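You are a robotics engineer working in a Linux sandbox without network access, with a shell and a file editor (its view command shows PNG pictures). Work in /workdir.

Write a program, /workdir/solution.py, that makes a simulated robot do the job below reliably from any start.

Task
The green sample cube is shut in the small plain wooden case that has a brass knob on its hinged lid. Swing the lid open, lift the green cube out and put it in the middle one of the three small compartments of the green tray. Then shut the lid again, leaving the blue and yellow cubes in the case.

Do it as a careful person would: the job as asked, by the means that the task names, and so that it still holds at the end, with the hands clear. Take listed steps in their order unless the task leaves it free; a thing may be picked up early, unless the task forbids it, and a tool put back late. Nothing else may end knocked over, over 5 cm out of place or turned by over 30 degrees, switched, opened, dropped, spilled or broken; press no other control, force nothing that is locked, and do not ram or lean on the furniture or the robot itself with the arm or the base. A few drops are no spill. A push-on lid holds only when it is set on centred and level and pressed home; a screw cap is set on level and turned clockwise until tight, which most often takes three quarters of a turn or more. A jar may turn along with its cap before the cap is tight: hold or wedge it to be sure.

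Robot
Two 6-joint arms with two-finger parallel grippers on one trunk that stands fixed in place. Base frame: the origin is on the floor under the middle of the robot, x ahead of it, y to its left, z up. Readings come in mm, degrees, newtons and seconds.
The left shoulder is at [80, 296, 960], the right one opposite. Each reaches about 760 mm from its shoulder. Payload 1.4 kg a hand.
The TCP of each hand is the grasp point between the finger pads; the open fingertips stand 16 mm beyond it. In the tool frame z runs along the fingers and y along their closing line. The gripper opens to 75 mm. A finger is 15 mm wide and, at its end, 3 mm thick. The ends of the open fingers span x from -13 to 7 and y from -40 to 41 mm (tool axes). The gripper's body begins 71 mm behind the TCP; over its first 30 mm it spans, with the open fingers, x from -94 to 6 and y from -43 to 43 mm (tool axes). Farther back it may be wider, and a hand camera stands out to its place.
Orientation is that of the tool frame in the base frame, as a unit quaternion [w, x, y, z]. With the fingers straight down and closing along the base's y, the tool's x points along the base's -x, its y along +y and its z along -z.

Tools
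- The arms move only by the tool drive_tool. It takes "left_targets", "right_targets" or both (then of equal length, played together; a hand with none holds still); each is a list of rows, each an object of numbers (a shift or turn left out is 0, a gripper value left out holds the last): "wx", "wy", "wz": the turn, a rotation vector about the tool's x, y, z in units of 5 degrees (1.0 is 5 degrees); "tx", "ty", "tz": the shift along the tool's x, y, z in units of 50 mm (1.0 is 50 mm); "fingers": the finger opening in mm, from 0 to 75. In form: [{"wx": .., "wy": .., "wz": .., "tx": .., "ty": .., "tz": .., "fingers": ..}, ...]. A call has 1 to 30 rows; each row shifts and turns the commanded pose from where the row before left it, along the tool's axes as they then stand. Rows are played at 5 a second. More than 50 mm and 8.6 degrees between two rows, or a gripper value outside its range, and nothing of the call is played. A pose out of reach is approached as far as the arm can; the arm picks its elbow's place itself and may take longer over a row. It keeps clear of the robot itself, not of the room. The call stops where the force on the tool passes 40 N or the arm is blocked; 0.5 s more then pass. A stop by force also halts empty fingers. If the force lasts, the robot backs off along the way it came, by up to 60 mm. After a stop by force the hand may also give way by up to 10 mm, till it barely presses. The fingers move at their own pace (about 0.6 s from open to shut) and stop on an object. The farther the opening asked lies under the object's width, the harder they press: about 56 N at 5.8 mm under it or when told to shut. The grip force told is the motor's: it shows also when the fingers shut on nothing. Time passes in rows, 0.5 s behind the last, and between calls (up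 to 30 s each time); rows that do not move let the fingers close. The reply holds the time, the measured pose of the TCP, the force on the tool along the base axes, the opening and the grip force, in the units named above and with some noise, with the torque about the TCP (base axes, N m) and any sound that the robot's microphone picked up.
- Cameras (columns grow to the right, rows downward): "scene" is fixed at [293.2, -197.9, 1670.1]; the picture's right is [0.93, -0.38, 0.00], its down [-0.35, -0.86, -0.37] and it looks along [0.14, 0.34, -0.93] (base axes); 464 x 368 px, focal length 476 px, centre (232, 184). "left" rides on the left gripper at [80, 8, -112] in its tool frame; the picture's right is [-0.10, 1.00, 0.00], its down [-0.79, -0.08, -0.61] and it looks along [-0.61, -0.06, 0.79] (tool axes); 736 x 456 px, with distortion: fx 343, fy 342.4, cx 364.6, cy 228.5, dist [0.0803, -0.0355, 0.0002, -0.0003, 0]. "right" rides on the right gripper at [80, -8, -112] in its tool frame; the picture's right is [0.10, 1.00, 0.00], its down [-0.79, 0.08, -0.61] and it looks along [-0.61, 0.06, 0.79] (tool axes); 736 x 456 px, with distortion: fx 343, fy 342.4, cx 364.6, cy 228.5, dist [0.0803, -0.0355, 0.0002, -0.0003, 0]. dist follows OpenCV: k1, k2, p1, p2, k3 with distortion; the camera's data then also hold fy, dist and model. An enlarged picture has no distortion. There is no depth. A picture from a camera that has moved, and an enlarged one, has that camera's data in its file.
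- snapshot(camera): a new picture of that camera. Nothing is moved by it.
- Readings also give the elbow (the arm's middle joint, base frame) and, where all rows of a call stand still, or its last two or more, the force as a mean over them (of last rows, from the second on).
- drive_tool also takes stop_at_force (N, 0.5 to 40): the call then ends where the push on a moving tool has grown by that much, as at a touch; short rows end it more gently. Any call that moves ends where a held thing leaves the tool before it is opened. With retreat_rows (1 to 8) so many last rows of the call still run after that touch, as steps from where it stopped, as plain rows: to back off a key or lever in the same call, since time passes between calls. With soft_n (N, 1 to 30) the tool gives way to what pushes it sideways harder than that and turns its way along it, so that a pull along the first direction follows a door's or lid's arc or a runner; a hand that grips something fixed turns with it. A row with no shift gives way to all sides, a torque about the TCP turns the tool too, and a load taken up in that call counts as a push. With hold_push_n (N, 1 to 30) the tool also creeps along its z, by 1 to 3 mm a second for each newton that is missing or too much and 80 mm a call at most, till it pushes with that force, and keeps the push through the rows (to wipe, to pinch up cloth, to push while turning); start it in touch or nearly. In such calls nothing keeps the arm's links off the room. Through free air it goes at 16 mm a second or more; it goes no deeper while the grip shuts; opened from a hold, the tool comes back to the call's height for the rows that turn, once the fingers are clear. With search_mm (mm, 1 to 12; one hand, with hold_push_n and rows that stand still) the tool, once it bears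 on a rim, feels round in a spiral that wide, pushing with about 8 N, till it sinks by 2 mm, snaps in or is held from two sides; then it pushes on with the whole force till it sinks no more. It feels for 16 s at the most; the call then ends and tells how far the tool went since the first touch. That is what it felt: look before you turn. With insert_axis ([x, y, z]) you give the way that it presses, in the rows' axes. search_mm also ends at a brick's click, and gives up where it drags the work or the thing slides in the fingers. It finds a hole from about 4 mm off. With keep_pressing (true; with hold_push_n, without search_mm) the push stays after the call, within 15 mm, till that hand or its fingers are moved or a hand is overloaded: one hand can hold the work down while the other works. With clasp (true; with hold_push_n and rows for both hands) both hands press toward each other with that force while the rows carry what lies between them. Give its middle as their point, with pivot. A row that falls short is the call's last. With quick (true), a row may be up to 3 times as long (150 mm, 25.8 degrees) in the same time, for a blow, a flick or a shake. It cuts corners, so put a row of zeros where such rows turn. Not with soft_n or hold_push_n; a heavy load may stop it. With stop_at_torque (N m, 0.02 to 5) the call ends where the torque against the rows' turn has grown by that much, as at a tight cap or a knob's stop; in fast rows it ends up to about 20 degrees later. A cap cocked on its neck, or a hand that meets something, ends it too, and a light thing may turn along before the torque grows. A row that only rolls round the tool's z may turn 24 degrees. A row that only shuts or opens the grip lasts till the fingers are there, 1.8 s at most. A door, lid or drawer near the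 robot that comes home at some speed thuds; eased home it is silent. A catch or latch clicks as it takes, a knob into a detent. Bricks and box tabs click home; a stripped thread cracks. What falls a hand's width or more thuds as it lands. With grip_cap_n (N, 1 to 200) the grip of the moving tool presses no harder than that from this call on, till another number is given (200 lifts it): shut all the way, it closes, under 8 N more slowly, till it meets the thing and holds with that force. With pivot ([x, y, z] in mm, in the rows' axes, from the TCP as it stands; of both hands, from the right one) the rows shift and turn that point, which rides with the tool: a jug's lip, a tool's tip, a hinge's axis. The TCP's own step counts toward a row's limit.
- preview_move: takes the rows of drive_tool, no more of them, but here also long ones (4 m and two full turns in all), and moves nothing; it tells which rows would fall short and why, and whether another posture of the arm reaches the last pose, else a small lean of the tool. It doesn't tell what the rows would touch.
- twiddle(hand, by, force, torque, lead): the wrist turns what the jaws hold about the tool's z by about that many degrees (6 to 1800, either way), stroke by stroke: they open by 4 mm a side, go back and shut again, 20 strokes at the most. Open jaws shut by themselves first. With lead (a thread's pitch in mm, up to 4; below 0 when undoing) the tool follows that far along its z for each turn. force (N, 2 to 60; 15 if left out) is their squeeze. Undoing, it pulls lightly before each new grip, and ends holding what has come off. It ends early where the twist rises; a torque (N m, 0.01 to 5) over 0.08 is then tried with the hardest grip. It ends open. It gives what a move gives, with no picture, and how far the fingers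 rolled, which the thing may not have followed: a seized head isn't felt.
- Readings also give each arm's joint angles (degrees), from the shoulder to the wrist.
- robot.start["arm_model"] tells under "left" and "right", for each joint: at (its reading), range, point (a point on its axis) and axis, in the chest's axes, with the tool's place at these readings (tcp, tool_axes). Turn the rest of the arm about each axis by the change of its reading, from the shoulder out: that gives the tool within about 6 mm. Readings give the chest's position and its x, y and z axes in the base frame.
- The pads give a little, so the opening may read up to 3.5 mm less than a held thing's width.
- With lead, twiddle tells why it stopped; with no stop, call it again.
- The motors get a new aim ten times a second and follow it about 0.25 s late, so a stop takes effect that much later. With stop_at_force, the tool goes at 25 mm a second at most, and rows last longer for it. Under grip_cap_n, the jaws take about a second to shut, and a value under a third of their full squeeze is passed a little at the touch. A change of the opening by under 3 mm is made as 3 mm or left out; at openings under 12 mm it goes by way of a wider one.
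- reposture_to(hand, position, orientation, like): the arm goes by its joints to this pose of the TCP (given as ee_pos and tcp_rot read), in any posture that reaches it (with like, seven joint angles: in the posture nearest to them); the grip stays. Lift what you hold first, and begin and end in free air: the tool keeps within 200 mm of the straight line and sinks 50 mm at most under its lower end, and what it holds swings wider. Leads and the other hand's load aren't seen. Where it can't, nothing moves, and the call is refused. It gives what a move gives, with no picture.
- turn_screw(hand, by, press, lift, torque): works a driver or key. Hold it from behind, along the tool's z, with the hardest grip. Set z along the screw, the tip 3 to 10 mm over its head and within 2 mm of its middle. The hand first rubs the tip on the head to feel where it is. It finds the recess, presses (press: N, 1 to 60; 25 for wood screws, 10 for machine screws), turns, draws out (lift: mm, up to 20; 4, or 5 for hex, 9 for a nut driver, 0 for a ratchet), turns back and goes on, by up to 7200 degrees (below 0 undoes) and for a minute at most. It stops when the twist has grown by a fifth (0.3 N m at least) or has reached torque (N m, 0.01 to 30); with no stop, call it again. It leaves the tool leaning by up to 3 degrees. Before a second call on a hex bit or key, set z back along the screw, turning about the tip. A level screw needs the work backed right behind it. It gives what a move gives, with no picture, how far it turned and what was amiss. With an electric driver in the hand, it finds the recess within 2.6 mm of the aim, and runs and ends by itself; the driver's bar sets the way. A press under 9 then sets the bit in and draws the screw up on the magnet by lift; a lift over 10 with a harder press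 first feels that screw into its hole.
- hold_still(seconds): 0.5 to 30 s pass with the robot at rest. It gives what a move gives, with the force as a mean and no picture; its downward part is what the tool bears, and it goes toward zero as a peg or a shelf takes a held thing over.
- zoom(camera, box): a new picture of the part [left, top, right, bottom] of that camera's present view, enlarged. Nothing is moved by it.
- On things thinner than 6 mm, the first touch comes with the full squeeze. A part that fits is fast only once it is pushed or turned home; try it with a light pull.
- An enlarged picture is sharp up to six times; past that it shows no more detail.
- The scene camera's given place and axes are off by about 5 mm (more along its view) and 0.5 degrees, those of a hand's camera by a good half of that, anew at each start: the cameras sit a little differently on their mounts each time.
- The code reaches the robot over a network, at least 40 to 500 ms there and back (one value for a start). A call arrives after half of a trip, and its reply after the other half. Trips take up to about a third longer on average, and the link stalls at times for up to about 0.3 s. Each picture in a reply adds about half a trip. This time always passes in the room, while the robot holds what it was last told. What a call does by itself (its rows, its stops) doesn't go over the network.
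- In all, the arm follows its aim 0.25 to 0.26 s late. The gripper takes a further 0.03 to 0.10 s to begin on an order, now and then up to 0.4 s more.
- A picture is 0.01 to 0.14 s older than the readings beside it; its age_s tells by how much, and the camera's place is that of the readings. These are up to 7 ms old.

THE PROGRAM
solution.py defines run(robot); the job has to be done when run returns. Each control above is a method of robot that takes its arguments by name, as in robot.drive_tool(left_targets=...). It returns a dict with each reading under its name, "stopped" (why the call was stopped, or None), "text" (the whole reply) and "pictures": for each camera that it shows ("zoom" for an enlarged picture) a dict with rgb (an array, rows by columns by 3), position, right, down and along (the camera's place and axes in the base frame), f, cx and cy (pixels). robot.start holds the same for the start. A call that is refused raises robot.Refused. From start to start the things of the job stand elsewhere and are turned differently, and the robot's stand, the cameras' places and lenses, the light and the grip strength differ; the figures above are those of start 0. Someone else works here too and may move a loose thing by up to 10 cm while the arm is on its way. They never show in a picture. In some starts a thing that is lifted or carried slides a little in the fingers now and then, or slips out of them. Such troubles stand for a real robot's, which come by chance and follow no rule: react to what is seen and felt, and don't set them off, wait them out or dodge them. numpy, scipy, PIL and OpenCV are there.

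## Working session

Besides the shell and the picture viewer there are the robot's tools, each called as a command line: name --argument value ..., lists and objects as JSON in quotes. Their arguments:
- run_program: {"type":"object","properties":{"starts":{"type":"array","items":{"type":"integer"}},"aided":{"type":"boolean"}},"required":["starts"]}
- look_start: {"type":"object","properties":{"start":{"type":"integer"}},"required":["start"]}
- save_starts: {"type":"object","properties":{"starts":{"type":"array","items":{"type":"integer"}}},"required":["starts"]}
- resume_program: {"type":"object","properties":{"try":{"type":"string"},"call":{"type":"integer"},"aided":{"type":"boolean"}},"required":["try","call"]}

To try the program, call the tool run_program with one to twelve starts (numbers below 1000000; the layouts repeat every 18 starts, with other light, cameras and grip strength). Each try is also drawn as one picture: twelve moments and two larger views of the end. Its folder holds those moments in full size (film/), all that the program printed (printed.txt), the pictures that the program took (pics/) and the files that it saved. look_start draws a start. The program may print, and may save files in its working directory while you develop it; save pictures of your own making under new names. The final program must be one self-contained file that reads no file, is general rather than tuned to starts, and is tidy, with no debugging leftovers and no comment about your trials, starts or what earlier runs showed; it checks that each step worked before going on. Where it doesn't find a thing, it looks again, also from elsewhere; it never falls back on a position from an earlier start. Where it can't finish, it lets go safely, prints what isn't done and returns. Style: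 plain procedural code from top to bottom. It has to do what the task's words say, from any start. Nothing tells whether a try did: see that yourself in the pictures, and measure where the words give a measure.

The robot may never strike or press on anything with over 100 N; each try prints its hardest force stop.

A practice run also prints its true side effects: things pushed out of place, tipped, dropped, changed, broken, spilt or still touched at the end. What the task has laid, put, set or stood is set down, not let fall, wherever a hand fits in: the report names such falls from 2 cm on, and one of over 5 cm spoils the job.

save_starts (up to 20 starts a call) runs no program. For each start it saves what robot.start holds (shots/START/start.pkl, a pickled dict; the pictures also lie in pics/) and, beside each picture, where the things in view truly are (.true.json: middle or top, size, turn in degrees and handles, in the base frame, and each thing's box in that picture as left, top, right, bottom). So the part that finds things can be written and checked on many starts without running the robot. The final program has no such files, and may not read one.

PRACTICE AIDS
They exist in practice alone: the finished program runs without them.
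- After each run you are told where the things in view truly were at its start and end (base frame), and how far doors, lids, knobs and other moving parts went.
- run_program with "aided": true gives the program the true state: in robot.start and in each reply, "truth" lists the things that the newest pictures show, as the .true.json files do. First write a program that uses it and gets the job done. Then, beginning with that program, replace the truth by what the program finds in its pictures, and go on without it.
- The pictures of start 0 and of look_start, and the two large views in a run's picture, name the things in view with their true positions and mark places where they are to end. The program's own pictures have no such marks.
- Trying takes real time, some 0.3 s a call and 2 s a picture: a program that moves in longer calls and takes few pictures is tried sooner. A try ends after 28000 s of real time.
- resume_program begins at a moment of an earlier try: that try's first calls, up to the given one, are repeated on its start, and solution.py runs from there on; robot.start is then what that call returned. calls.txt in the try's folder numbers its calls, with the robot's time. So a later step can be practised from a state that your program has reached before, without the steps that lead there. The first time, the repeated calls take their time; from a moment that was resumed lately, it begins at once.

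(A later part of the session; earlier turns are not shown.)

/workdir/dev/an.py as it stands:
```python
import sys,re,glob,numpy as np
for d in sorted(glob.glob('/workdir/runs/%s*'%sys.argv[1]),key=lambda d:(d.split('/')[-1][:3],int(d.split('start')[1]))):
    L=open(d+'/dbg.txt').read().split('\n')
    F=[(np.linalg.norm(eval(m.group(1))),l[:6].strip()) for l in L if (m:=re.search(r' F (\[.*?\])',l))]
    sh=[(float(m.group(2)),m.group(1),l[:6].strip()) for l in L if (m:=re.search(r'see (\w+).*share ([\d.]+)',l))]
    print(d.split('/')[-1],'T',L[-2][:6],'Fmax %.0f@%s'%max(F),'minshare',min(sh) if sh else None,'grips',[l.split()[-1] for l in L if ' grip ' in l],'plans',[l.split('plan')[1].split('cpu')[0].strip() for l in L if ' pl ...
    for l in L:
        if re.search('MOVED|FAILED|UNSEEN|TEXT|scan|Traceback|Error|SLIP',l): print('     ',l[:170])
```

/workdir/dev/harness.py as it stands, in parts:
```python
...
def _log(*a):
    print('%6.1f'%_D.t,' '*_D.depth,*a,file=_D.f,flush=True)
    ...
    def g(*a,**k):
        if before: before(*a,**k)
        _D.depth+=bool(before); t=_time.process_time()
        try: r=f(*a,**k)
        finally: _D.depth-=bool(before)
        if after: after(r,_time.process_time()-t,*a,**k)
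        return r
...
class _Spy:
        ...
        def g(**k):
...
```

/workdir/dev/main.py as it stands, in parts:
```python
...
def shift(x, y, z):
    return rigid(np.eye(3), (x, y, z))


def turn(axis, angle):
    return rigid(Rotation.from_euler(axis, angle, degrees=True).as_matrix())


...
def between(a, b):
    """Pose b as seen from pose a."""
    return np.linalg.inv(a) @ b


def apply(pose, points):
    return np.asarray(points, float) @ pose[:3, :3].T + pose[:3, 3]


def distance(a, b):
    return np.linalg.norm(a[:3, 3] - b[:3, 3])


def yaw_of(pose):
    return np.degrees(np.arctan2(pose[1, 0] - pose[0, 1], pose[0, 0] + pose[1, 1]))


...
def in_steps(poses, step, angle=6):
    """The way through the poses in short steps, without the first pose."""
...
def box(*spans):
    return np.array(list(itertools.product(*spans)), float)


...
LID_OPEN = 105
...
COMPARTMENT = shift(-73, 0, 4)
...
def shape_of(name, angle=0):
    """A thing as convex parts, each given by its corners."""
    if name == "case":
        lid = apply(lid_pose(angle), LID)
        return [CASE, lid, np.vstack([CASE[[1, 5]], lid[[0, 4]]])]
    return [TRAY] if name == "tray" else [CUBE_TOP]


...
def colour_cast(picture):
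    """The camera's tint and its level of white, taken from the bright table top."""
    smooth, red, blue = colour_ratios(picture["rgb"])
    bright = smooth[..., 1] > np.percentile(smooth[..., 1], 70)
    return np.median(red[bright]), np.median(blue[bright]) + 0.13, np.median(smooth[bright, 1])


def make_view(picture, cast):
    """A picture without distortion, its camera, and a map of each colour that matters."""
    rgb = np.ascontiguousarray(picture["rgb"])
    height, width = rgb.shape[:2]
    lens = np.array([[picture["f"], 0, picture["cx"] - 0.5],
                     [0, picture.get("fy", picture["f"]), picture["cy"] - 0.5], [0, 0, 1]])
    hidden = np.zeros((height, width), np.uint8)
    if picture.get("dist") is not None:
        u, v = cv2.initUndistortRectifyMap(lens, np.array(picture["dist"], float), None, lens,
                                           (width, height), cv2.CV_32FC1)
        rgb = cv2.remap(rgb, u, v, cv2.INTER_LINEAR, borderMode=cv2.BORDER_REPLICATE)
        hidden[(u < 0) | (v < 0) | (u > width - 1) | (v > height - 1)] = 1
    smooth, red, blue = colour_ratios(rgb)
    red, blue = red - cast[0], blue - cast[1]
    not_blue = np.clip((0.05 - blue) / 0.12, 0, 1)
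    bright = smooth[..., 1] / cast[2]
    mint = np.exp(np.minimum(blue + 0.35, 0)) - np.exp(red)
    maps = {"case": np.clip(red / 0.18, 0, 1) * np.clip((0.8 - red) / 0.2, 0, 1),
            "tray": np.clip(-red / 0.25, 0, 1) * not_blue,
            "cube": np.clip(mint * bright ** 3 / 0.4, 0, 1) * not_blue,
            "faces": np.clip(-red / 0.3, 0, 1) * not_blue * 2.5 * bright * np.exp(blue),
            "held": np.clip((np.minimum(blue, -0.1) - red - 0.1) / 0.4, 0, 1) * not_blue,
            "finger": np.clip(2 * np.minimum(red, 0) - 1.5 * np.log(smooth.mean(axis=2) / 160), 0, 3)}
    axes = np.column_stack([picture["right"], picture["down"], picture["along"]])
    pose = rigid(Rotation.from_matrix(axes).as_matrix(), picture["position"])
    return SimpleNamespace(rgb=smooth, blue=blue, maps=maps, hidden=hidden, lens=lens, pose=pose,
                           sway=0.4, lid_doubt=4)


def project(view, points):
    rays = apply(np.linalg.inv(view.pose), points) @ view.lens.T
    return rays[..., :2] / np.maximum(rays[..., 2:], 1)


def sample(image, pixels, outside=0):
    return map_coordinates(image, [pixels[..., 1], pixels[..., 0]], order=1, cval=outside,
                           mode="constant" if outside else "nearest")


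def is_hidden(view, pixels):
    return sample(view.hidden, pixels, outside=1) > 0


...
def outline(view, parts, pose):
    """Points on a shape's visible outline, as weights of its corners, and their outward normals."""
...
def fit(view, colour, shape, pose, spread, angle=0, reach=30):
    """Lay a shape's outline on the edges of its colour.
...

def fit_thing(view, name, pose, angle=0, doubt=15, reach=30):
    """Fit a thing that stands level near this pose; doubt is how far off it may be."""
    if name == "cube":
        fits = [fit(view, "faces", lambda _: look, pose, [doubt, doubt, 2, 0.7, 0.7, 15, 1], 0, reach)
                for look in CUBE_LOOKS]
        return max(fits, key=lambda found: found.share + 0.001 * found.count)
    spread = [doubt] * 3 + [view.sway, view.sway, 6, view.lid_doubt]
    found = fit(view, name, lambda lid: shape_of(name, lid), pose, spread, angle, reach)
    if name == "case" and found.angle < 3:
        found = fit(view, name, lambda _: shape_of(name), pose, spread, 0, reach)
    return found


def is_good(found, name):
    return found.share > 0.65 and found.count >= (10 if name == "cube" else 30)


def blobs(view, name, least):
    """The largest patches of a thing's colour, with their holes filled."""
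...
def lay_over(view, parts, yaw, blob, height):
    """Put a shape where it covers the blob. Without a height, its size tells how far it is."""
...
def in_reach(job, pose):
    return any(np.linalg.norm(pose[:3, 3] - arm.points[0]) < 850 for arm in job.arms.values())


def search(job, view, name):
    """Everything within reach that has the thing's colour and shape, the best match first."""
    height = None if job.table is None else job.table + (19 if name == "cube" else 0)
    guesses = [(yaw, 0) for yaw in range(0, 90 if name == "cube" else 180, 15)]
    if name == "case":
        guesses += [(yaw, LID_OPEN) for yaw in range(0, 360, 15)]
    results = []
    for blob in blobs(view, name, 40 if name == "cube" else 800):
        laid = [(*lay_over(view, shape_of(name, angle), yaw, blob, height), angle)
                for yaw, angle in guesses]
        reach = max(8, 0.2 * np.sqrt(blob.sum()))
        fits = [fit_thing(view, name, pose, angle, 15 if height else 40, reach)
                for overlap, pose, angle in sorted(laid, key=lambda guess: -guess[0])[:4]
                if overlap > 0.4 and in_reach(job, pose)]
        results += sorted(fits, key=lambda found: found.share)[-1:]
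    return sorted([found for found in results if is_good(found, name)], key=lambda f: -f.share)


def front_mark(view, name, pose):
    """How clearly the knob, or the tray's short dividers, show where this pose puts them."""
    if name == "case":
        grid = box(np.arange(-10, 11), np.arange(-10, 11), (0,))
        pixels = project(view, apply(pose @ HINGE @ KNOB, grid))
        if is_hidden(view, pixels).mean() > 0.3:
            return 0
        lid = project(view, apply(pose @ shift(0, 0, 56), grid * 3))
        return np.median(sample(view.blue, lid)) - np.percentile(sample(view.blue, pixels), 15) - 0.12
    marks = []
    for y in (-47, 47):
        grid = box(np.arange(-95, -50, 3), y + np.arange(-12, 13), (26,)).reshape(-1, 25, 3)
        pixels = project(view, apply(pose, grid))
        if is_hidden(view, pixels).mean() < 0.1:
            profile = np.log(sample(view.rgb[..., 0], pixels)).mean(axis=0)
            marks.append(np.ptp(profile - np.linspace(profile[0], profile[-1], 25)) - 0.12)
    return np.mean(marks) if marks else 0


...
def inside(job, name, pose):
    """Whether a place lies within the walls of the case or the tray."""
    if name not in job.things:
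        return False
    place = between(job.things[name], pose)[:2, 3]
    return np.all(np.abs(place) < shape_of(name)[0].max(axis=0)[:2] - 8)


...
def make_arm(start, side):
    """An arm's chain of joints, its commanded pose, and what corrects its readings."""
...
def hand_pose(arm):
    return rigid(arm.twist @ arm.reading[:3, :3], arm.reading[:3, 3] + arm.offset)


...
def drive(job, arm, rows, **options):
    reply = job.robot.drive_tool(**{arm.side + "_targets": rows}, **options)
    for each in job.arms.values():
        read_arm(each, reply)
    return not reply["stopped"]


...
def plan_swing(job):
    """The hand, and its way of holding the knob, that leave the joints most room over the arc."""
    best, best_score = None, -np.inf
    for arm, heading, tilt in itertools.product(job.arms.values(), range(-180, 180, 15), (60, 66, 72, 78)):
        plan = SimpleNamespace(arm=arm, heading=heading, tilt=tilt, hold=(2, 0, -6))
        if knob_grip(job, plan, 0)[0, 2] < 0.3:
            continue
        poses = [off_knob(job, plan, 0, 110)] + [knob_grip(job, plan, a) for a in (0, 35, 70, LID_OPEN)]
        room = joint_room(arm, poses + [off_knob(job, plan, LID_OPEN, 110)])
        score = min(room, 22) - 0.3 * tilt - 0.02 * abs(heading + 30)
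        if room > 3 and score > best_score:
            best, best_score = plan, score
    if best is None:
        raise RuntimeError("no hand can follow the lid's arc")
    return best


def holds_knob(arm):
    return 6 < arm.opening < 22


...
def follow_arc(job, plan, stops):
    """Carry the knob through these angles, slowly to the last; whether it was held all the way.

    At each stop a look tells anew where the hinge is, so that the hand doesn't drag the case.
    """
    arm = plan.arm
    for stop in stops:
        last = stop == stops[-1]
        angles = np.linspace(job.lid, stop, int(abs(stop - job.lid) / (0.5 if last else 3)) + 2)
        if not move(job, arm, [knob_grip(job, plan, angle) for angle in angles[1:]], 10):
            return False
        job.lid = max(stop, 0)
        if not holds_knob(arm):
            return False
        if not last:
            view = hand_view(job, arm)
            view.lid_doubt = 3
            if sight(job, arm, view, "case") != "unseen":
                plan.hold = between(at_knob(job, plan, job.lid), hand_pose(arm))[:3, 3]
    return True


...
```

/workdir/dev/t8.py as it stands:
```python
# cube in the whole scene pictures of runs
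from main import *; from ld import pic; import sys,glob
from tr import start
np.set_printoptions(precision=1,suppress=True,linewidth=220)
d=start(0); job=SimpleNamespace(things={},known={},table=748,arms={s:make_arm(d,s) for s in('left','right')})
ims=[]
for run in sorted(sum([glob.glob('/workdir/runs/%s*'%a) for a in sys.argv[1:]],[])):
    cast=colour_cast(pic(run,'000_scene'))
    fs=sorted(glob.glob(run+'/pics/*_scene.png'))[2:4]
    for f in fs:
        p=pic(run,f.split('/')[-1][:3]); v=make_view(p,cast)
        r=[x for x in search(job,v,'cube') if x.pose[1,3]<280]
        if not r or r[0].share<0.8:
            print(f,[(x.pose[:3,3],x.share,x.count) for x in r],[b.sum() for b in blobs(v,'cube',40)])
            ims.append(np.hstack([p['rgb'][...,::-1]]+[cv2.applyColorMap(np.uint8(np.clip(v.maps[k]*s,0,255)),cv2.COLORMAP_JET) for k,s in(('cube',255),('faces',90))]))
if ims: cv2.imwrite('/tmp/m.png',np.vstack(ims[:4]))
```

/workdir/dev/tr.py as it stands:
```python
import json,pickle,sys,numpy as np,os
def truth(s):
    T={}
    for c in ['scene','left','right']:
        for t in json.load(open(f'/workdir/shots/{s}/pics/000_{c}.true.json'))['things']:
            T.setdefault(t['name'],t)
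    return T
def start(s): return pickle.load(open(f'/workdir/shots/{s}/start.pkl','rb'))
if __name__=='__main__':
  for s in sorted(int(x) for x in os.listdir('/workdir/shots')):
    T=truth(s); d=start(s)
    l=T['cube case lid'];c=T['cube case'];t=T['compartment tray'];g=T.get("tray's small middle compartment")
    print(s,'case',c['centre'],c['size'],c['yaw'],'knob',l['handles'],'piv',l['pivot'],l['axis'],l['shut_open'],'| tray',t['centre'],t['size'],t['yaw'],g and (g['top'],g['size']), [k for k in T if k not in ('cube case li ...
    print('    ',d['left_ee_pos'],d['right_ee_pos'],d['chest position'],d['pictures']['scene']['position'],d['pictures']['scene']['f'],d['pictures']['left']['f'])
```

View /tmp/m.png

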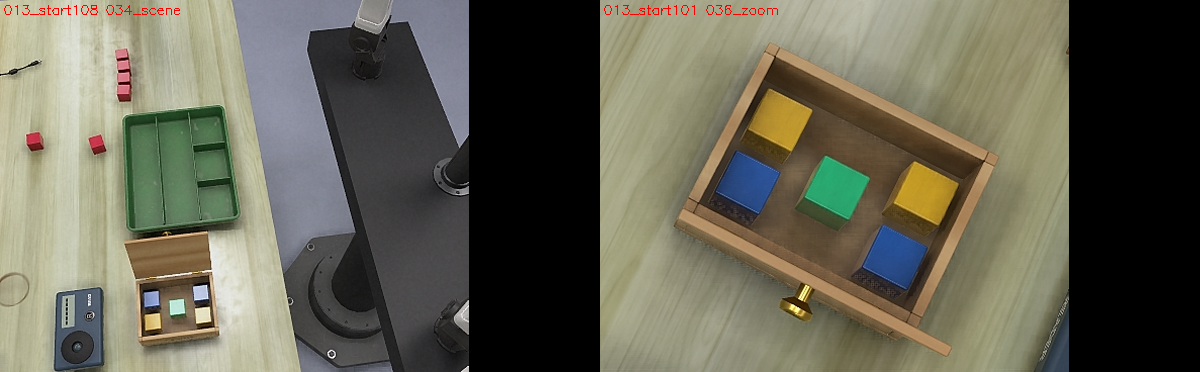

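```bash
cd /workdir/dev; python - <<'EOF'
p='main.py'; s=open(p).read()
def rep(a,b,n=1):
    global s
    assert s.count(a)==n,(s.count(a),a)
    s=s.replace(a,b)
rep('''def fit_thing(view, name, pose, angle=0, doubt=15, reach=30):''','''def shows_contents(view, case):
    """Whether blue cubes show in the case's mouth. Seen edge-on, an open lid has no outline."""
    pixels = project(view, apply(case, box(range(-62, 63, 4), range(-44, 45, 4), (50,))))
    return np.mean((sample(view.blue, pixels) > 0.15) & ~is_hidden(view, pixels)) > 0.04


def fit_thing(view, name, pose, angle=0, doubt=15, reach=30):''')
rep('''        found = fit(view, name, lambda _: shape_of(name), pose, spread, 0, reach)
    return found
''','''        found = fit(view, name, lambda _: shape_of(name), pose, spread, 0, reach)
        if shows_contents(view, found.pose):
            found.share = 0
    return found
''')
a=s.index('def search('); b=s.index('def front_mark(')
s=s[:a]+'''def search(job, view, name):
    """Everything within reach that has the thing's colour and shape, the best match first."""
    height = None if job.table is None else job.table + (19 if name == "cube" else 0)
    states = [(0, range(0, 90 if name == "cube" else 180, 15))]
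    if name == "case":
        states.append((LID_OPEN, range(0, 360, 15)))
    results = []
    for blob in blobs(view, name, 40 if name == "cube" else 800):
        reach, fits = max(8, 0.2 * np.sqrt(blob.sum())), []
        for angle, yaws in states:
            laid = [lay_over(view, shape_of(name, angle), yaw, blob, height) for yaw in yaws]
            fits += [fit_thing(view, name, pose, angle, 15 if height else 40, reach)
                     for overlap, pose in sorted(laid, key=lambda guess: -guess[0])[:4]
                     if overlap > 0.4 and in_reach(job, pose)]
        fits.sort(key=lambda f: f.share - 0.2 * (f.angle > 20 and not shows_contents(view, f.pose)))
        results += fits[-1:]
    return sorted([found for found in results if is_good(found, name)], key=lambda f: -f.share)


'''+s[b:]
open(p,'w').write(s)
EOF
cat > t15.py <<'EOF'
# replay the case search in every whole scene picture of the runs, and in the saved starts
import main; from main import *; from ld import pic; import sys,glob,re
from tr import start,truth
np.set_printoptions(precision=1,suppress=True,linewidth=220)
d=start(0); arms={s:make_arm(d,s) for s in('left','right')}; n=0; low=[]
for run in sorted(sum([glob.glob('/workdir/runs/%s*'%a) for a in sys.argv[1:]],[])):
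    cast=colour_cast(pic(run,'000_scene'))
    L=[l for l in open(run+'/dbg.txt') if 'scene case' in l]; table=None
    for f,l in list(zip(sorted(glob.glob(run+'/pics/*_scene.png'))[1:],L))[:5]:
        m=re.search(r'\[(.*?)\] yaw (\S+) lid (\S+)',l); pose=shift(*map(float,m.group(1).split()))@turn('z',float(m.group(2))); lid=float(m.group(3))
        k=int(f.split('/')[-1][:3])
        if run.endswith('start101') and k>10: lid=105
        job=SimpleNamespace(things={},known={},table=table,arms=arms); table=table or pose[2,3]
        r=search(job,make_view(pic(run,'%03d'%k),cast),'case'); n+=1
        if not r: print(f,'none'); continue
        z=make_view(pic(run,'%03d'%(k+1)),cast); g=fit_thing(z,'case',r[0].pose,r[0].angle,reach=12); low.append((round(min(g.share,r[0].share),2),f[-32:]))
        if abs(g.angle-lid)>4 or distance(g.pose,pose)>5 or len(r)>1 or (lid>20 and abs(yaw_of(between(g.pose,pose)))>3): print(f,len(r),'lid',lid,r[0].angle,g.angle,g.share,g.pose[:3,3],pose[:3,3],yaw_of(g.pose))
print(n,sorted(low)[:5])
EOF
time python t15.py 011 013
python - <<'EOF'
from main import *; from ld import pic
import glob
run=glob.glob('/workdir/runs/013_start108')[0]
cast=colour_cast(pic(run,'000_scene')); v=make_view(pic(run,'034'),cast); print(cast)
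c=project(v,np.array([532.6,172.5,770])).round().astype(int); print(c, v.rgb[c[1],c[0]], {k:round(float(m[c[1],c[0]]),2) for k,m in v.maps.items()}, v.blue[c[1],c[0]])
EOF
```

```text
/workdir/runs/013_start100/pics/036_scene.png 2 lid 104.3 104.86593019203845 104.2806255809062 0.9461538461538461 [546.9 115.  750.8] [546.9 115.  750.8] -0.6224475735288303
/workdir/runs/013_start100/pics/064_scene.png 2 lid 104.4 104.87543958168025 104.35628156553425 0.95 [546.9 114.9 750.9] [546.9 114.9 750.9] -0.6264814354937221
/workdir/runs/013_start100/pics/097_scene.png 2 lid 0.0 0.0 0.0 1.0 [547.9 117.9 751.6] [547.9 117.9 751.6] -0.887613379025797
/workdir/runs/013_start101/pics/035_scene.png 1 lid 105 105.49467173263031 104.35731063709872 0.9617224880382775 [530.4 113.7 747.9] [530.3 113.4 741.9] -1.3338215353016591
/workdir/runs/013_start101/pics/060_scene.png 1 lid 105 105.42352167505545 104.36215082826654 0.9569377990430622 [530.4 113.7 747.9] [530.3 113.5 741.8] -1.335076701339303
/workdir/runs/013_start101/pics/083_scene.png 1 lid 105 105.50128362025026 104.36028740397094 0.9617224880382775 [530.4 113.7 747.8] [530.3 113.4 741.8] -1.329025194799577
/workdir/runs/013_start101/pics/103_scene.png 1 lid 105 104.56314795777593 104.41045788623512 0.9569377990430622 [530.4 113.6 747.9] [530.3 113.5 741.7] -1.3246091769928168
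98 [(np.float64(0.9), '/013_start104/pics/036_scene.png'), (np.float64(0.9), '/013_start104/pics/067_scene.png'), (np.float64(0.92), 's/011_start14/pics/100_scene.png'), (np.float64(0.93), '/013_start109/pics/004_scene.png'), (np.float64(0.94), '/013_start101/pics/103_scene.png')]
(np.float32(-0.00023823834), np.float32(-0.022587806), np.float32(197.63956))
[175 303] [194.98499 234.56175 222.1281 ] {'case': 0.0, 'tray': 0.5, 'cube': 0.48, 'faces': 1.21, 'held': 0.0, 'finger': 0.0} -0.03187685
real	1m18.342s
user	1m18.252s
sys	0m0.293s
```

```bash
cd /workdir/dev; python - <<'EOF'
p='main.py'; s=open(p).read()
a='''"cube": np.clip(mint * bright ** 3 / 0.4, 0, 1) * not_blue,'''
assert a in s
s=s.replace(a,'''"cube": np.clip(mint * bright ** 3 / 0.4, 0, 1) * np.clip((0.12 - blue) / 0.12, 0, 1),''')
open(p,'w').write(s)
EOF
python t8.py 010 011 013; python t9.py 011 013; python - <<'EOF'
from main import *; from ld import pic; from tr import start
import glob
d=start(0); arms={s:make_arm(d,s) for s in('left','right')}
run=glob.glob('/workdir/runs/013_start100')[0]
cast=colour_cast(pic(run,'000_scene')); p=pic(run,'097'); v=make_view(p,cast)
job=SimpleNamespace(things={},known={},table=751,arms=arms); im=p['rgb'][...,::-1].copy()
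for f in search(job,v,'case'):
    print(f.pose[:3,3],f.angle,f.share,f.count); parts=shape_of('case',f.angle); w,n=outline(v,parts,f.pose)
    for q in project(v,apply(f.pose,w@np.vstack(parts))): cv2.circle(im,tuple(np.int32(q.round())),1,(0,0,255),-1)
cv2.imwrite('/tmp/m2.png',cv2.resize(im,None,fx=1.6,fy=1.6))
EOF
```

```text
[548.22655607 117.41207447 754.57256325] 0.0 1.0 96
[698.4227231  349.4722873  746.66715525] 105.14274640156886 0.8157894736842105 31
```

View /tmp/m2.png

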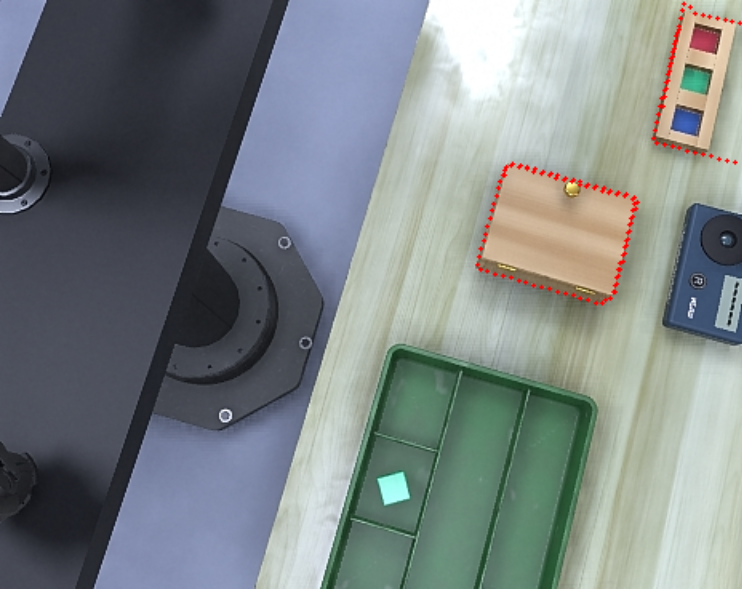

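```bash
cd /workdir/dev; python - <<'EOF'
p='main.py'; s=open(p).read()
def rep(a,b,n=1):
    global s
    assert s.count(a)==n,(s.count(a),a)
    s=s.replace(a,b)
rep('''        return max(fits, key=lambda found: found.share + 0.001 * found.count)''','''        return max(fits, key=merit)''')
rep('''def is_good(found, name):
    return found.share > 0.65 and found.count >= (10 if name == "cube" else 30)
''','''def merit(found):
    return found.share + 0.001 * found.count


def is_good(found, name):
    return found.share > 0.65 and found.count >= (10 if name == "cube" else 45)
''')
rep('''        fits.sort(key=lambda f: f.share - 0.2 * (f.angle > 20 and not shows_contents(view, f.pose)))
        results += fits[-1:]
    return sorted([found for found in results if is_good(found, name)], key=lambda f: -f.share)
''','''        fits.sort(key=lambda f: merit(f) - 0.2 * (f.angle > 20 and not shows_contents(view, f.pose)))
        results += fits[-1:]
    return sorted([found for found in results if is_good(found, name)], key=merit, reverse=True)
''')
open(p,'w').write(s)
EOF
python t10.py 0.75 011 013 | tail -22; grep -h "held" ../runs/013*/dbg.txt | sed 's/.*held//' | paste - - | cut -c1-170; grep -h "cpu" ../runs/013_start10[0-4]/dbg.txt | grep -v scene | cut -c1-80
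```

```text
013_start101 118.7 case0 0.00 121
013_start101 120.5 case0 0.00 119
013_start101 137.1 case0 0.00 78
013_start101 142.4 case0 0.00 106
013_start101 145.8 case0 0.00 121
013_start101 147.4 case0 0.00 119
013_start101 164.4 case0 0.00 79
013_start101 169.5 case0 0.00 105
013_start101 174.2 case0 0.00 122
013_start101 176.0 case0 0.00 119
013_start101 193.5 case0 0.00 75
013_start101 198.6 case0 0.00 107
013_start101 201.3 case0 0.00 121
013_start101 202.8 case0 0.00 120
013_start109 58.8 case100 0.53 76
case0 127 share min 0.00 med 0.96 count min 75
case100 162 share min 0.53 med 0.95 count min 76
case25 46 share min 0.91 med 0.95 count min 131
case50 46 share min 0.73 med 0.96 count min 116
case75 46 share min 0.94 med 0.96 count min 141
cube 46 share min 0.97 med 1.00 count min 27
tray 49 share min 0.90 med 0.99 count min 111
', array([ 2.7,  0.1, 10.9]), array([-167.8,    0. ,   63.9]))	', array([ 2.5, -0. , 11.5]), array([168.6,   0.4, -62.9]))
', array([4.3, 0. , 8.3]), array([-97.8, -97.2,  45.7]))	', array([ 3.9, -0.2,  8.5]), array([-96.5, -95.7,  47. ]))
', array([-2.4, -0.1,  9.3]), array([   0.1, -144. ,    0.4]))	', array([-1.8, -0. ,  8.7]), array([   0.3, -142.3,    0.5]))
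', array([ 5.5,  0.1, 13.6]), array([   0.4, -141.2,   -0.5]))	', array([ 5.6,  0.2, 11.7]), array([   0.1, -152.4,   -1. ]))
', array([-0.9,  0.2, 12.1]), array([   0.1, -129.9,   -0.2]))	', array([ 0.5,  0.1, 10.5]), array([   0.1, -129.8,   -0.1]))
', array([-0.6, -0.1, 13.3]), array([   0.5, -142. ,    0.6]))	', array([-0.3, -0.1, 12.9]), array([   0.7, -142.4,    0.8]))
', array([ 3.8, -0.1, 12.3]), array([   0. , -136.4,    0.1]))	', array([ 4.6, -0.1, 11.6]), array([   0.3, -133.7,    0.5]))
', array([1.3, 0. , 6.8]), array([169.6,   0.6, -59.6]))	', array([0.9, 0.1, 7.7]), array([-168.5,   -0.2,   62.5]))
', array([1.7, 0.3, 9.5]), array([168.5,  -0.1, -62.4]))	', array([1.8, 0.3, 9.8]), array([169.3,  -0.1, -60.1]))
', array([-2.2, -0.1,  6.1]), array([  -0.5, -151.3,   -0. ]))	', array([-2.6, -0.1,  5.8]), array([  -0.3, -155.9,    0.2]))
', array([0.9, 0.2, 9. ]), array([   0.1, -137.6,    0.1]))	', array([0.8, 0.2, 8.7]), array([   0.3, -138.2,    0.3]))
', array([-1. ,  0.2, 11.7]), array([   0.4, -130.2,   -0.2]))	', array([-0.4,  0.2, 10.5]), array([   0.4, -130.6,    0. ]))
   5.2   plan left -30 78 cpu 0.8
  43.6  plan ('left', 45) cpu 1.6
  81.5   plan left -30 78 cpu 0.7
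   5.4   plan left -30 78 cpu 1.1
  46.7   plan left -30 72 cpu 0.8
  75.9   plan left -30 78 cpu 0.9
 104.1   plan left -30 78 cpu 0.7
 130.6   plan left -30 78 cpu 0.5
 158.1   plan left -30 78 cpu 0.7
 186.6   plan left -30 78 cpu 0.8
 213.1  plan ('right', 50) cpu 1.6
   5.2   plan left -30 78 cpu 0.6
  47.7  plan ('left', 40) cpu 1.5
  91.8   plan left -30 78 cpu 0.4
   5.6   plan left -30 78 cpu 0.6
  50.8  plan ('left', 45) cpu 1.3
  99.1   plan left -30 78 cpu 0.5
   5.6   plan left -30 78 cpu 0.6
  52.5  plan ('right', 50) cpu 1.6
  96.6   plan left -30 78 cpu 0.8
```

```bash
cd /workdir; grep -B12 -A3 thud runs/013_start10[39]/dbg.txt | cut -d/ -f3- | cut -c9-200; tail -22 runs/013_start103/calls.txt | cut -c1-160
```

```text
 120.0    move l ok [534.3  10.4 898.3] 1 err [0.3 0.1 0.1] q [ 48.  52.  76.  14. 144. -62.] F [4.0, -5.2, -2.5] open 45.9
 120.0    see case same [541.2 117.6 754.9] yaw -0.8 lid 105.4 n 147 share 0.94 twist [ 4.7 -0.5  0.1] offset [ 4.2 -3.6  5.2] img 16 
 124.0    grip 17.1
 124.0   >> follow_arc
 126.6    move l ok [534.8  54.4 909.6] 9 err [ 0.7 -2.4  0.4] q [ 42.  41.  87.  10. 134. -46.] F [3.0, -4.1, -1.0] open 17.1
 126.6    see case same [541.2 117.6 754.9] yaw -0.8 lid 81.1 n 148 share 0.96 twist [ 4.3 -0.1  0.1] offset [ 3.6 -1.7  5.4] img 17 
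 130.2    move l ok [535.5 100.7 901.7] 9 err [ 0.4 -1.   1. ] q [ 34.  32.  98.   7. 119. -32.] F [1.9, -3.0, 0.0] open 17.1
 130.2    see case same [541.2 117.6 754.9] yaw -0.8 lid 54.5 n 152 share 0.97 twist [ 3.9  0.3 -0.2] offset [ 3.8 -0.3  3.6] img 18 
 133.9    move l ok [536.7 137.6 874.8] 9 err [ 0.1  1.4 -0.5] q [ 24.  28. 106.   2. 101. -22.] F [5.9, -4.5, -1.1] open 17.1
 133.9    see case same [541.2 117.6 754.9] yaw -0.8 lid 28.1 n 168 share 0.94 twist [ 3.2  0.7 -0.2] offset [4.4 0.5 0.8] img 19 
 137.1    move l ok [537.6 157.6 841.5] 7 err [-1.   0.6 -1. ] q [ 16.  29. 111.  -6.  83. -14.] F [0.5, -1.5, 2.7] open 17.1
 137.1    see case same [541.2 117.6 754.9] yaw -0.8 lid 7.6 n 167 share 0.95 twist [ 2.9  0.8 -0.3] offset [ 5.8  0.7 -0.2] img 20 
 142.8    TEXT None ['heard: thud']
 142.8    move l ok [538.2 163.2 822.5] 20 err [-0.8  0.3  3.9] q [ 12.  32. 112.  -9.  74. -10.] F [-2.2, 0.3, 4.8] open 17.1
 146.6   move l ok [495.5 188.6 900.9] 2 err [1.2 0.1 0.8] q [  9.  14. 118.   2.  71. -12.] F [4.8, -1.0, -0.8] open 46.2
 146.6  >> survey

 108.0    move l ok [479.5   0.9 893.4] 1 err [ 0.  -0.6 -0.4] q [ 55.  51.  78.  21. 155. -54.] F [-4.2, 7.7, 1.3] open 46.4
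 108.0    see case same [481.8 108.4 750. ] yaw 1.7 lid 105.0 n 143 share 0.93 twist [-1.4  3.7 -0.1] offset [  3.2   2.8 -15.8] img 16 
 111.4    grip 17.2
 111.4   >> follow_arc
 114.0    move l ok [478.2  44.9 904.7] 9 err [ 2.4 -1.7  0.6] q [ 50.  38.  91.  15. 146. -40.] F [0.8, 1.3, -0.1] open 17.2
 114.0    see case same [481.8 108.4 750. ] yaw 1.7 lid 79.9 n 144 share 0.95 twist [-2.   3.5 -0.2] offset [  0.2   5.3 -15.1] img 17 
 117.0    move l ok [476.3  90.7 897.6] 9 err [ 1.1 -2.1 -0.1] q [ 43.  28. 103.  10. 132. -28.] F [5.0, -5.3, -2.4] open 17.2
 117.0    see case same [481.8 108.4 750. ] yaw 1.7 lid 56.2 n 154 share 0.96 twist [-2.1  3.5  0.3] offset [ -0.5   5.  -14.4] img 18 
 120.0    move l ok [475.7 128.  871.2] 9 err [ 1.9 -0.2  1.5] q [ 33.  20. 116.  -0. 113. -19.] F [3.6, -3.0, -0.2] open 17.2
 120.0    see case same [481.8 108.4 750. ] yaw 1.7 lid 32.7 n 173 share 0.96 twist [-2.9  3.5 -0.2] offset [ -1.6   1.9 -13. ] img 19 
 122.8    move l ok [475.9 148.7 837.8] 8 err [ 0.4 -1.   4.2] q [ 23.  19. 124. -10.  95. -12.] F [2.2, -1.7, 1.2] open 17.2
 122.8    see case same [481.8 108.4 750. ] yaw 1.7 lid 13.4 n 171 share 0.95 twist [-3.1  3.6 -0.9] offset [-1.3  0.  -9.7] img 20 
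 130.2    TEXT None ['heard: thud']
 131.1    move l ok [476.6 154.9 818.2] 31 err [-0.1  0.1  1.5] q [ 18.  22. 127. -16.  85.  -8.] F [-0.6, -0.9, 5.7] open 17.2
 134.6   move l ok [433.2 179.8 893.9] 2 err [ 0.6 -0.8  1.3] q [ 16.   2. 131.  -0.  84.  -9.] F [4.2, -1.1, -1.3] open 46.0
 134.6  >> survey
63 116.6 s drive_tool
64 117.7 s drive_tool
65 118.9 s drive_tool
66 120.0 s drive_tool
67 120.4 s snapshot
68 124.0 s drive_tool
69 126.6 s drive_tool
70 127.0 s snapshot
71 130.2 s drive_tool
72 130.7 s snapshot
73 133.9 s drive_tool
74 134.4 s snapshot
75 137.1 s drive_tool
76 137.5 s snapshot
77 142.8 s drive_tool
78 144.1 s drive_tool
79 146.6 s drive_tool
80 149.5 s drive_tool
81 149.8 s snapshot
82 150.7 s zoom
83 151.5 s zoom
84 152.2 s zoom
```

```bash
cd /workdir/dev; python - <<'EOF'
p='main.py'; s=open(p).read()
def rep(a,b,n=1):
    global s
    assert s.count(a)==n,(s.count(a),a)
    s=s.replace(a,b)
rep('''range(-180, 180, 15), (60, 66, 72, 78)):''','''range(-180, 180, 15), range(60, 85, 6)):''')
rep('''score = min(room, 22) - 0.3 * tilt - 0.02 * abs(heading + 30)''','''score = min(room, 22) - 0.3 * tilt - max(tilt - 78, 0) - 0.02 * abs(heading + 30)''')
rep('''(0.5 if last else 3)''','''(0.3 if last else 3)''')
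open(p,'w').write(s)
EOF
cat > faults.py <<'EOF'

# ======== fault injection (development only)
import random as _random
_F=SimpleNamespace(kind=None,done=False,phase=None,n=0)
def _pick(robot):
    rng=_random.Random(int(robot.start['pictures']['scene']['rgb'].sum())+_SALT); _F.rng=rng
    _F.kind=rng.choice(_KINDS); _F.part=rng.uniform(0.05,0.95); _F.when=rng.choice([0,1])
    print('FAULT',_F.kind,round(_F.part,2),_F.when)
_move0=move
def move(job,arm,poses,step=30):
    hit=not _F.done and ((_F.kind=='drop' and arm.held is not None and step==20) or (_F.kind=='knob' and step==10 and len(poses)>4 and holds_knob(arm) and (_F.n>0)==bool(_F.when) and _F.rng.random()<0.4))
    if hit:
        _F.done=True
        way=in_steps([hand_pose(arm)]+poses,step); k=max(1,int(len(way)*_F.part))
        _move0(job,arm,way[:k],step+1); _log('INJECT',_F.kind,hand_pose(arm)[:3,3],job.lid)
        drive(job,arm,[{'fingers':45}]); drive(job,arm,[{'fingers':45}]); drive(job,arm,[{'fingers':0}])
        return _move0(job,arm,way[k:] or way[-1:],step+1)
    return _move0(job,arm,poses,step)
def _displace(job,name):
    a=_F.rng.uniform(0,6.283); r=_F.rng.uniform(30,100); d=shift(r*np.cos(a),r*np.sin(a),0); _F.done=True
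    _log('INJECT',name,d[:3,3])
    if 'cube' in job.things and inside(job,name,job.things['cube']): job.things['cube']=job.known['cube']=d@job.things['cube']
    job.things[name]=job.known[name]=d@job.things[name]
_swing0=swing_lid
def swing_lid(job,open_it):
    if _F.kind=='case' and not _F.done and open_it!=bool(_F.when): _displace(job,'case')
    _swing0(job,open_it); _F.n+=1
_mc0=move_cube
def move_cube(job):
    if _F.kind in('tray','case2') and not _F.done: _displace(job,_F.kind[:4])
    _mc0(job)
_ps0=plan_swing
def plan_swing(job):
    p=_ps0(job)
    if _F.kind=='tilt84': p.tilt=84; p.heading=(-15,-30)[_F.when]
    return p
_pc0=plan_carry
def plan_carry(job,cube,floor):
    if _F.kind=='relay' and inside(job,'case',cube) and distance(floor,job.things['tray']@COMPARTMENT)<5: return None
    return _pc0(job,cube,floor)
_put0=put_cube
def put_cube(job,plan,name,spot):
    if _F.kind=='back' and not _F.done:
        if name=='tray': return False
        _F.done=True
    if _F.kind=='letgo' and not _F.done:
        _F.done=name=='case'; return False
    return _put0(job,plan,name,spot)
_run1=run
def run(robot):
    _pick(robot); _run1(robot)
EOF
cd ..; sed -i 's/MOVED|FAILED/INJECT|MOVED|FAILED/' dev/an.py; (cat dev/main.py dev/harness.py; echo "_SALT=1; _KINDS=['drop','drop','drop','knob','knob']"; cat dev/faults.py) > solution.py
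```

```text
(no output)
```

run_program --starts '[101,103,108,109,110,0,1,2,3,4]' --aided true

```text
start 101: the program ran to its end; ended at 145 s after 89 calls; force stops 0; side effects: none; picture: runs/014_start101/film.png
truly, at the start (base frame, mm): cube case lid middle [540.0, 121.0, 802.0], turned to -0.0 degrees (shut 0.0, open 105.0); tray's small middle compartment top [437.0, -200.0, 754.0], turned -90.0 degrees; cube case middle [540.0, 120.0, 774.0], turned 180.0 degrees; compartment tray middle [510.0, -200.0, 767.0], turned -90.0 degrees
truly, at the end (base frame, mm): cube case lid middle [537.0, 120.0, 802.0], turned to -0.0 degrees (shut 0.0, open 105.0); cube middle [443.0, -201.0, 769.0], turned -20.0 degrees; tray's small middle compartment top [437.0, -200.0, 754.0], turned -90.0 degrees; cube middle [624.0, -469.0, 765.0], turned -90.0 degrees; cube middle [623.0, -508.0, 765.0], turned -88.0 degrees; cube middle [626.0, -431.0, 765.0], turned -96.0 degrees; cube middle [626.0, -547.0, 765.0], turned -87.0 degrees; compartment tray middle [510.0, -200.0, 767.0], turned -90.0 degrees
truly, parts that move: cube case lid turns from 0 (shut) to 105 (open) degrees: -0 at the start, -0 to 105 on the way, -0 at the end; read key slides from 0 (shut) to 2 (open) mm: -0 at the start, -0 to -0 on the way, -0 at the end; turntable key slides from 0 (shut) to 2 (open) mm: -0 at the start, -0 to -0 on the way, -0 at the end
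FAULT knob 0.62 1
Done: the green cube is in its compartment and the lid is shut.

start 103: the program ran to its end; ended at 193 s after 100 calls; force stops 0; side effects: none; picture: runs/014_start103/film.png
truly, at the start (base frame, mm): cube case lid middle [540.0, 121.0, 802.0], turned to -0.0 degrees (shut 0.0, open 105.0); tray's small middle compartment top [437.0, -200.0, 754.0], turned -90.0 degrees; cube case middle [540.0, 120.0, 774.0], turned 180.0 degrees; compartment tray middle [510.0, -200.0, 767.0], turned -90.0 degrees
truly, at the end (base frame, mm): cube case lid middle [535.0, 120.0, 802.0], turned to -0.0 degrees (shut 0.0, open 105.0); cube middle [439.0, -202.0, 769.0], turned -18.0 degrees; tray's small middle compartment top [437.0, -200.0, 754.0], turned -90.0 degrees; cube middle [624.0, -469.0, 765.0], turned -90.0 degrees; compartment tray middle [510.0, -200.0, 767.0], turned -90.0 degrees; cube middle [626.0, -431.0, 765.0], turned -96.0 degrees; cube middle [623.0, -508.0, 765.0], turned -88.0 degrees; cube middle [626.0, -547.0, 765.0], turned -87.0 degrees
truly, parts that move: cube case lid turns from 0 (shut) to 105 (open) degrees: -0 at the start, -0 to 105 on the way, -0 at the end; read key slides from 0 (shut) to 2 (open) mm: -0 at the start, -0 to -0 on the way, -0 at the end; turntable key slides from 0 (shut) to 2 (open) mm: -0 at the start, -0 to -0 on the way, -0 at the end
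FAULT drop 0.91 1
Done: the green cube is in its compartment and the lid is shut.

start 108: the program ran to its end; ended at 286 s after 152 calls; force stops 0; side effects: spare green cube was dropped, not set down; cube was let fall 10 cm into its place; picture: runs/014_start108/film.png
truly, at the start (base frame, mm): cube case lid middle [540.0, 171.0, 802.0], turned to -0.0 degrees (shut 0.0, open 105.0); tray's small middle compartment top [437.0, -150.0, 754.0], turned -90.0 degrees; compartment tray middle [510.0, -150.0, 767.0], turned -90.0 degrees; cube case middle [540.0, 170.0, 774.0], turned 180.0 degrees
truly, at the end (base frame, mm): cube case lid middle [539.0, 90.0, 856.0], turned to 105.0 degrees (shut 0.0, open 105.0); cube middle [400.0, 155.0, 765.0], turned -90.0 degrees; tray's small middle compartment top [437.0, -150.0, 754.0], turned -90.0 degrees; cube middle [624.0, -458.0, 765.0], turned -88.0 degrees; cube middle [624.0, -419.0, 765.0], turned -90.0 degrees; cube middle [626.0, -497.0, 765.0], turned -87.0 degrees; cube middle [491.0, 190.0, 770.0], turned -90.0 degrees; cube middle [626.0, -381.0, 765.0], turned -96.0 degrees
truly, parts that move: cube case lid turns from 0 (shut) to 105 (open) degrees: -0 at the start, -0 to 105 on the way, 105 at the end; read key slides from 0 (shut) to 2 (open) mm: -0 at the start, -0 to -0 on the way, -0 at the end; turntable key slides from 0 (shut) to 2 (open) mm: -0 at the start, -0 to -0 on the way, -0 at the end
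FAULT drop 0.38 0
Stopped: a step failed too often.
Not done: the green cube was not seen in the tray's middle small compartment.
Not done: the lid is not shut.

start 109: the program ran to its end; ended at 188 s after 105 calls; force stops 0; side effects: none; picture: runs/014_start109/film.png
truly, at the start (base frame, mm): cube case lid middle [490.0, 121.0, 802.0], turned to -0.0 degrees (shut 0.0, open 105.0); tray's small middle compartment top [387.0, -200.0, 754.0], turned -90.0 degrees; cube case middle [490.0, 120.0, 774.0], turned 180.0 degrees; compartment tray middle [460.0, -200.0, 767.0], turned -90.0 degrees; read key middle [658.0, 112.0, 776.0], slid to -0.0 (shut 0.0, open 2.0)
truly, at the end (base frame, mm): cube case lid middle [478.0, 122.0, 802.0], turned to -0.0 degrees (shut 0.0, open 105.0); cube middle [394.0, -199.0, 769.0], turned -90.0 degrees; tray's small middle compartment top [387.0, -200.0, 754.0], turned -90.0 degrees; cube middle [574.0, -469.0, 765.0], turned -90.0 degrees; cube middle [576.0, -431.0, 765.0], turned -96.0 degrees; cube middle [573.0, -508.0, 765.0], turned -88.0 degrees; cube middle [576.0, -547.0, 765.0], turned -87.0 degrees; compartment tray middle [460.0, -200.0, 767.0], turned -90.0 degrees; cube middle [429.0, 142.0, 770.0], turned -89.0 degrees; sorting board middle [610.0, 360.0, 758.0], turned -90.0 degrees
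truly, parts that move: cube case lid turns from 0 (shut) to 105 (open) degrees: -0 at the start, -0 to 105 on the way, -0 at the end; read key slides from 0 (shut) to 2 (open) mm: -0 at the start, -0 to -0 on the way, -0 at the end; turntable key slides from 0 (shut) to 2 (open) mm: -0 at the start, -0 to -0 on the way, -0 at the end
FAULT drop 0.15 1
Done: the green cube is in its compartment and the lid is shut.

start 110: the program ran to its end; ended at 134 s after 83 calls; force stops 0; side effects: none; picture: runs/014_start110/film.png
truly, at the start (base frame, mm): cube case lid middle [590.0, 171.0, 802.0], turned to -0.0 degrees (shut 0.0, open 105.0); tray's small middle compartment top [487.0, -150.0, 754.0], turned -90.0 degrees; cube case middle [590.0, 170.0, 774.0], turned 180.0 degrees; compartment tray middle [560.0, -150.0, 767.0], turned -90.0 degrees
truly, at the end (base frame, mm): cube case lid middle [588.0, 169.0, 802.0], turned to -0.0 degrees (shut 0.0, open 105.0); cube middle [490.0, -149.0, 769.0], turned -100.0 degrees; tray's small middle compartment top [487.0, -150.0, 754.0], turned -90.0 degrees; cube middle [539.0, 190.0, 770.0], turned -90.0 degrees
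truly, parts that move: cube case lid turns from 0 (shut) to 105 (open) degrees: -0 at the start, -0 to 105 on the way, -0 at the end; read key slides from 0 (shut) to 2 (open) mm: -0 at the start, -0 to -0 on the way, -0 at the end; turntable key slides from 0 (shut) to 2 (open) mm: -0 at the start, -0 to -0 on the way, -0 at the end
FAULT knob 0.67 1
Done: the green cube is in its compartment and the lid is shut.

start 0: the program ran to its end; ended at 194 s after 99 calls; force stops 0; side effects: none; picture: runs/014_start0/film.png
truly, at the start (base frame, mm): cube case lid middle [540.0, 171.0, 802.0], turned to -0.0 degrees (shut 0.0, open 105.0); tray's small middle compartment top [437.0, -150.0, 754.0], turned -90.0 degrees; cube case middle [540.0, 170.0, 774.0], turned -180.0 degrees; compartment tray middle [510.0, -150.0, 767.0], turned -90.0 degrees
truly, at the end (base frame, mm): cube case lid middle [538.0, 171.0, 802.0], turned to -0.0 degrees (shut 0.0, open 105.0); cube middle [436.0, -152.0, 769.0], turned -100.0 degrees; tray's small middle compartment top [437.0, -150.0, 754.0], turned -90.0 degrees; cube middle [490.0, 191.0, 770.0], turned -89.0 degrees; cube middle [624.0, -458.0, 765.0], turned -87.0 degrees; cube middle [624.0, -419.0, 765.0], turned -90.0 degrees; cube middle [626.0, -497.0, 765.0], turned -87.0 degrees; cube middle [626.0, -381.0, 765.0], turned -96.0 degrees; cube middle [490.0, 147.0, 770.0], turned -89.0 degrees
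truly, parts that move: cube case lid turns from 0 (shut) to 105 (open) degrees: -0 at the start, -0 to 105 on the way, -0 at the end; read key slides from 0 (shut) to 2 (open) mm: -0 at the start, -0 to -0 on the way, -0 at the end; turntable key slides from 0 (shut) to 2 (open) mm: -0 at the start, -0 to -0 on the way, -0 at the end
FAULT drop 0.85 1
Done: the green cube is in its compartment and the lid is shut.

start 1: the program ran to its end; ended at 212 s after 115 calls; force stops 0; side effects: none; picture: runs/014_start1/film.png
truly, at the start (base frame, mm): cube case lid middle [490.0, 121.0, 802.0], turned to -0.0 degrees (shut 0.0, open 105.0); tray's small middle compartment top [387.0, -200.0, 754.0], turned -90.0 degrees; cube case middle [490.0, 120.0, 774.0], turned 180.0 degrees; compartment tray middle [460.0, -200.0, 767.0], turned -90.0 degrees; read key middle [658.0, 112.0, 776.0], slid to -0.0 (shut 0.0, open 2.0)
truly, at the end (base frame, mm): cube case lid middle [475.0, 118.0, 802.0], turned to -0.0 degrees (shut 0.0, open 105.0); cube middle [387.0, -205.0, 769.0], turned 100.0 degrees; tray's small middle compartment top [387.0, -200.0, 754.0], turned -90.0 degrees; cube middle [574.0, -469.0, 765.0], turned -90.0 degrees; cube middle [573.0, -508.0, 765.0], turned -88.0 degrees; cube middle [576.0, -431.0, 765.0], turned -96.0 degrees; cube middle [576.0, -547.0, 765.0], turned -87.0 degrees; compartment tray middle [460.0, -200.0, 767.0], turned -90.0 degrees; cube middle [426.0, 139.0, 770.0], turned -90.0 degrees; sorting board middle [610.0, 360.0, 758.0], turned -90.0 degrees
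truly, parts that move: cube case lid turns from 0 (shut) to 105 (open) degrees: -0 at the start, -0 to 105 on the way, -0 at the end; read key slides from 0 (shut) to 2 (open) mm: -0 at the start, -0 to -0 on the way, -0 at the end; turntable key slides from 0 (shut) to 2 (open) mm: -0 at the start, -0 to -0 on the way, -0 at the end
FAULT drop 0.47 1
Done: the green cube is in its compartment and the lid is shut.

start 2: the program ran to its end; ended at 156 s after 95 calls; force stops 0; side effects: none; picture: runs/014_start2/film.png
truly, at the start (base frame, mm): cube case lid middle [590.0, 171.0, 802.0], turned to -0.0 degrees (shut 0.0, open 105.0); tray's small middle compartment top [487.0, -150.0, 754.0], turned -90.0 degrees; cube case middle [590.0, 170.0, 774.0], turned 180.0 degrees; compartment tray middle [560.0, -150.0, 767.0], turned -90.0 degrees
truly, at the end (base frame, mm): cube case lid middle [583.0, 169.0, 802.0], turned to -0.0 degrees (shut 0.0, open 105.0); cube middle [489.0, -149.0, 769.0], turned -100.0 degrees; tray's small middle compartment top [487.0, -150.0, 754.0], turned -90.0 degrees
truly, parts that move: cube case lid turns from 0 (shut) to 105 (open) degrees: -0 at the start, -0 to 105 on the way, -0 at the end; read key slides from 0 (shut) to 2 (open) mm: -0 at the start, -0 to -0 on the way, -0 at the end; turntable key slides from 0 (shut) to 2 (open) mm: -0 at the start, -0 to -0 on the way, -0 at the end
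FAULT knob 0.23 0
Done: the green cube is in its compartment and the lid is shut.

start 3: the program ran to its end; ended at 129 s after 78 calls; force stops 0; side effects: none; picture: runs/014_start3/film.png
truly, at the start (base frame, mm): cube case lid middle [540.0, 121.0, 802.0], turned to -0.0 degrees (shut 0.0, open 105.0); tray's small middle compartment top [437.0, -200.0, 754.0], turned -90.0 degrees; cube case middle [540.0, 120.0, 774.0], turned 180.0 degrees; compartment tray middle [510.0, -200.0, 767.0], turned -90.0 degrees
truly, at the end (base frame, mm): cube case lid middle [535.0, 119.0, 802.0], turned to -0.0 degrees (shut 0.0, open 105.0); cube middle [438.0, -200.0, 769.0], turned -40.0 degrees; tray's small middle compartment top [437.0, -200.0, 754.0], turned -90.0 degrees; cube middle [624.0, -469.0, 765.0], turned -90.0 degrees; cube middle [623.0, -508.0, 765.0], turned -88.0 degrees; cube middle [626.0, -431.0, 765.0], turned -96.0 degrees; cube middle [626.0, -547.0, 765.0], turned -87.0 degrees; compartment tray middle [510.0, -200.0, 767.0], turned -90.0 degrees
truly, parts that move: cube case lid turns from 0 (shut) to 105 (open) degrees: -0 at the start, -0 to 105 on the way, -0 at the end; read key slides from 0 (shut) to 2 (open) mm: -0 at the start, -0 to -0 on the way, -0 at the end; turntable key slides from 0 (shut) to 2 (open) mm: -0 at the start, -0 to -0 on the way, -0 at the end
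FAULT knob 0.6 1
Done: the green cube is in its compartment and the lid is shut.

start 4: the program ran to its end; ended at 179 s after 86 calls; force stops 0; side effects: none; picture: runs/014_start4/film.png
truly, at the start (base frame, mm): cube case lid middle [540.0, 171.0, 802.0], turned to -0.0 degrees (shut 0.0, open 105.0); tray's small middle compartment top [437.0, -150.0, 754.0], turned -90.0 degrees; compartment tray middle [510.0, -150.0, 767.0], turned -90.0 degrees; cube case middle [540.0, 170.0, 774.0], turned 180.0 degrees
truly, at the end (base frame, mm): cube case lid middle [536.0, 169.0, 802.0], turned to -0.0 degrees (shut 0.0, open 105.0); cube middle [436.0, -151.0, 769.0], turned -30.0 degrees; tray's small middle compartment top [437.0, -150.0, 754.0], turned -90.0 degrees; cube middle [488.0, 189.0, 770.0], turned -89.0 degrees; cube middle [624.0, -458.0, 765.0], turned -88.0 degrees; cube middle [626.0, -497.0, 765.0], turned -87.0 degrees; cube middle [624.0, -419.0, 765.0], turned -90.0 degrees; cube middle [626.0, -381.0, 765.0], turned -96.0 degrees
truly, parts that move: cube case lid turns from 0 (shut) to 105 (open) degrees: -0 at the start, -0 to 105 on the way, -0 at the end; read key slides from 0 (shut) to 2 (open) mm: -0 at the start, -0 to -0 on the way, -0 at the end; turntable key slides from 0 (shut) to 2 (open) mm: -0 at the start, -0 to -0 on the way, -0 at the end
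FAULT knob 0.21 0
Done: the green cube is in its compartment and the lid is shut.
```

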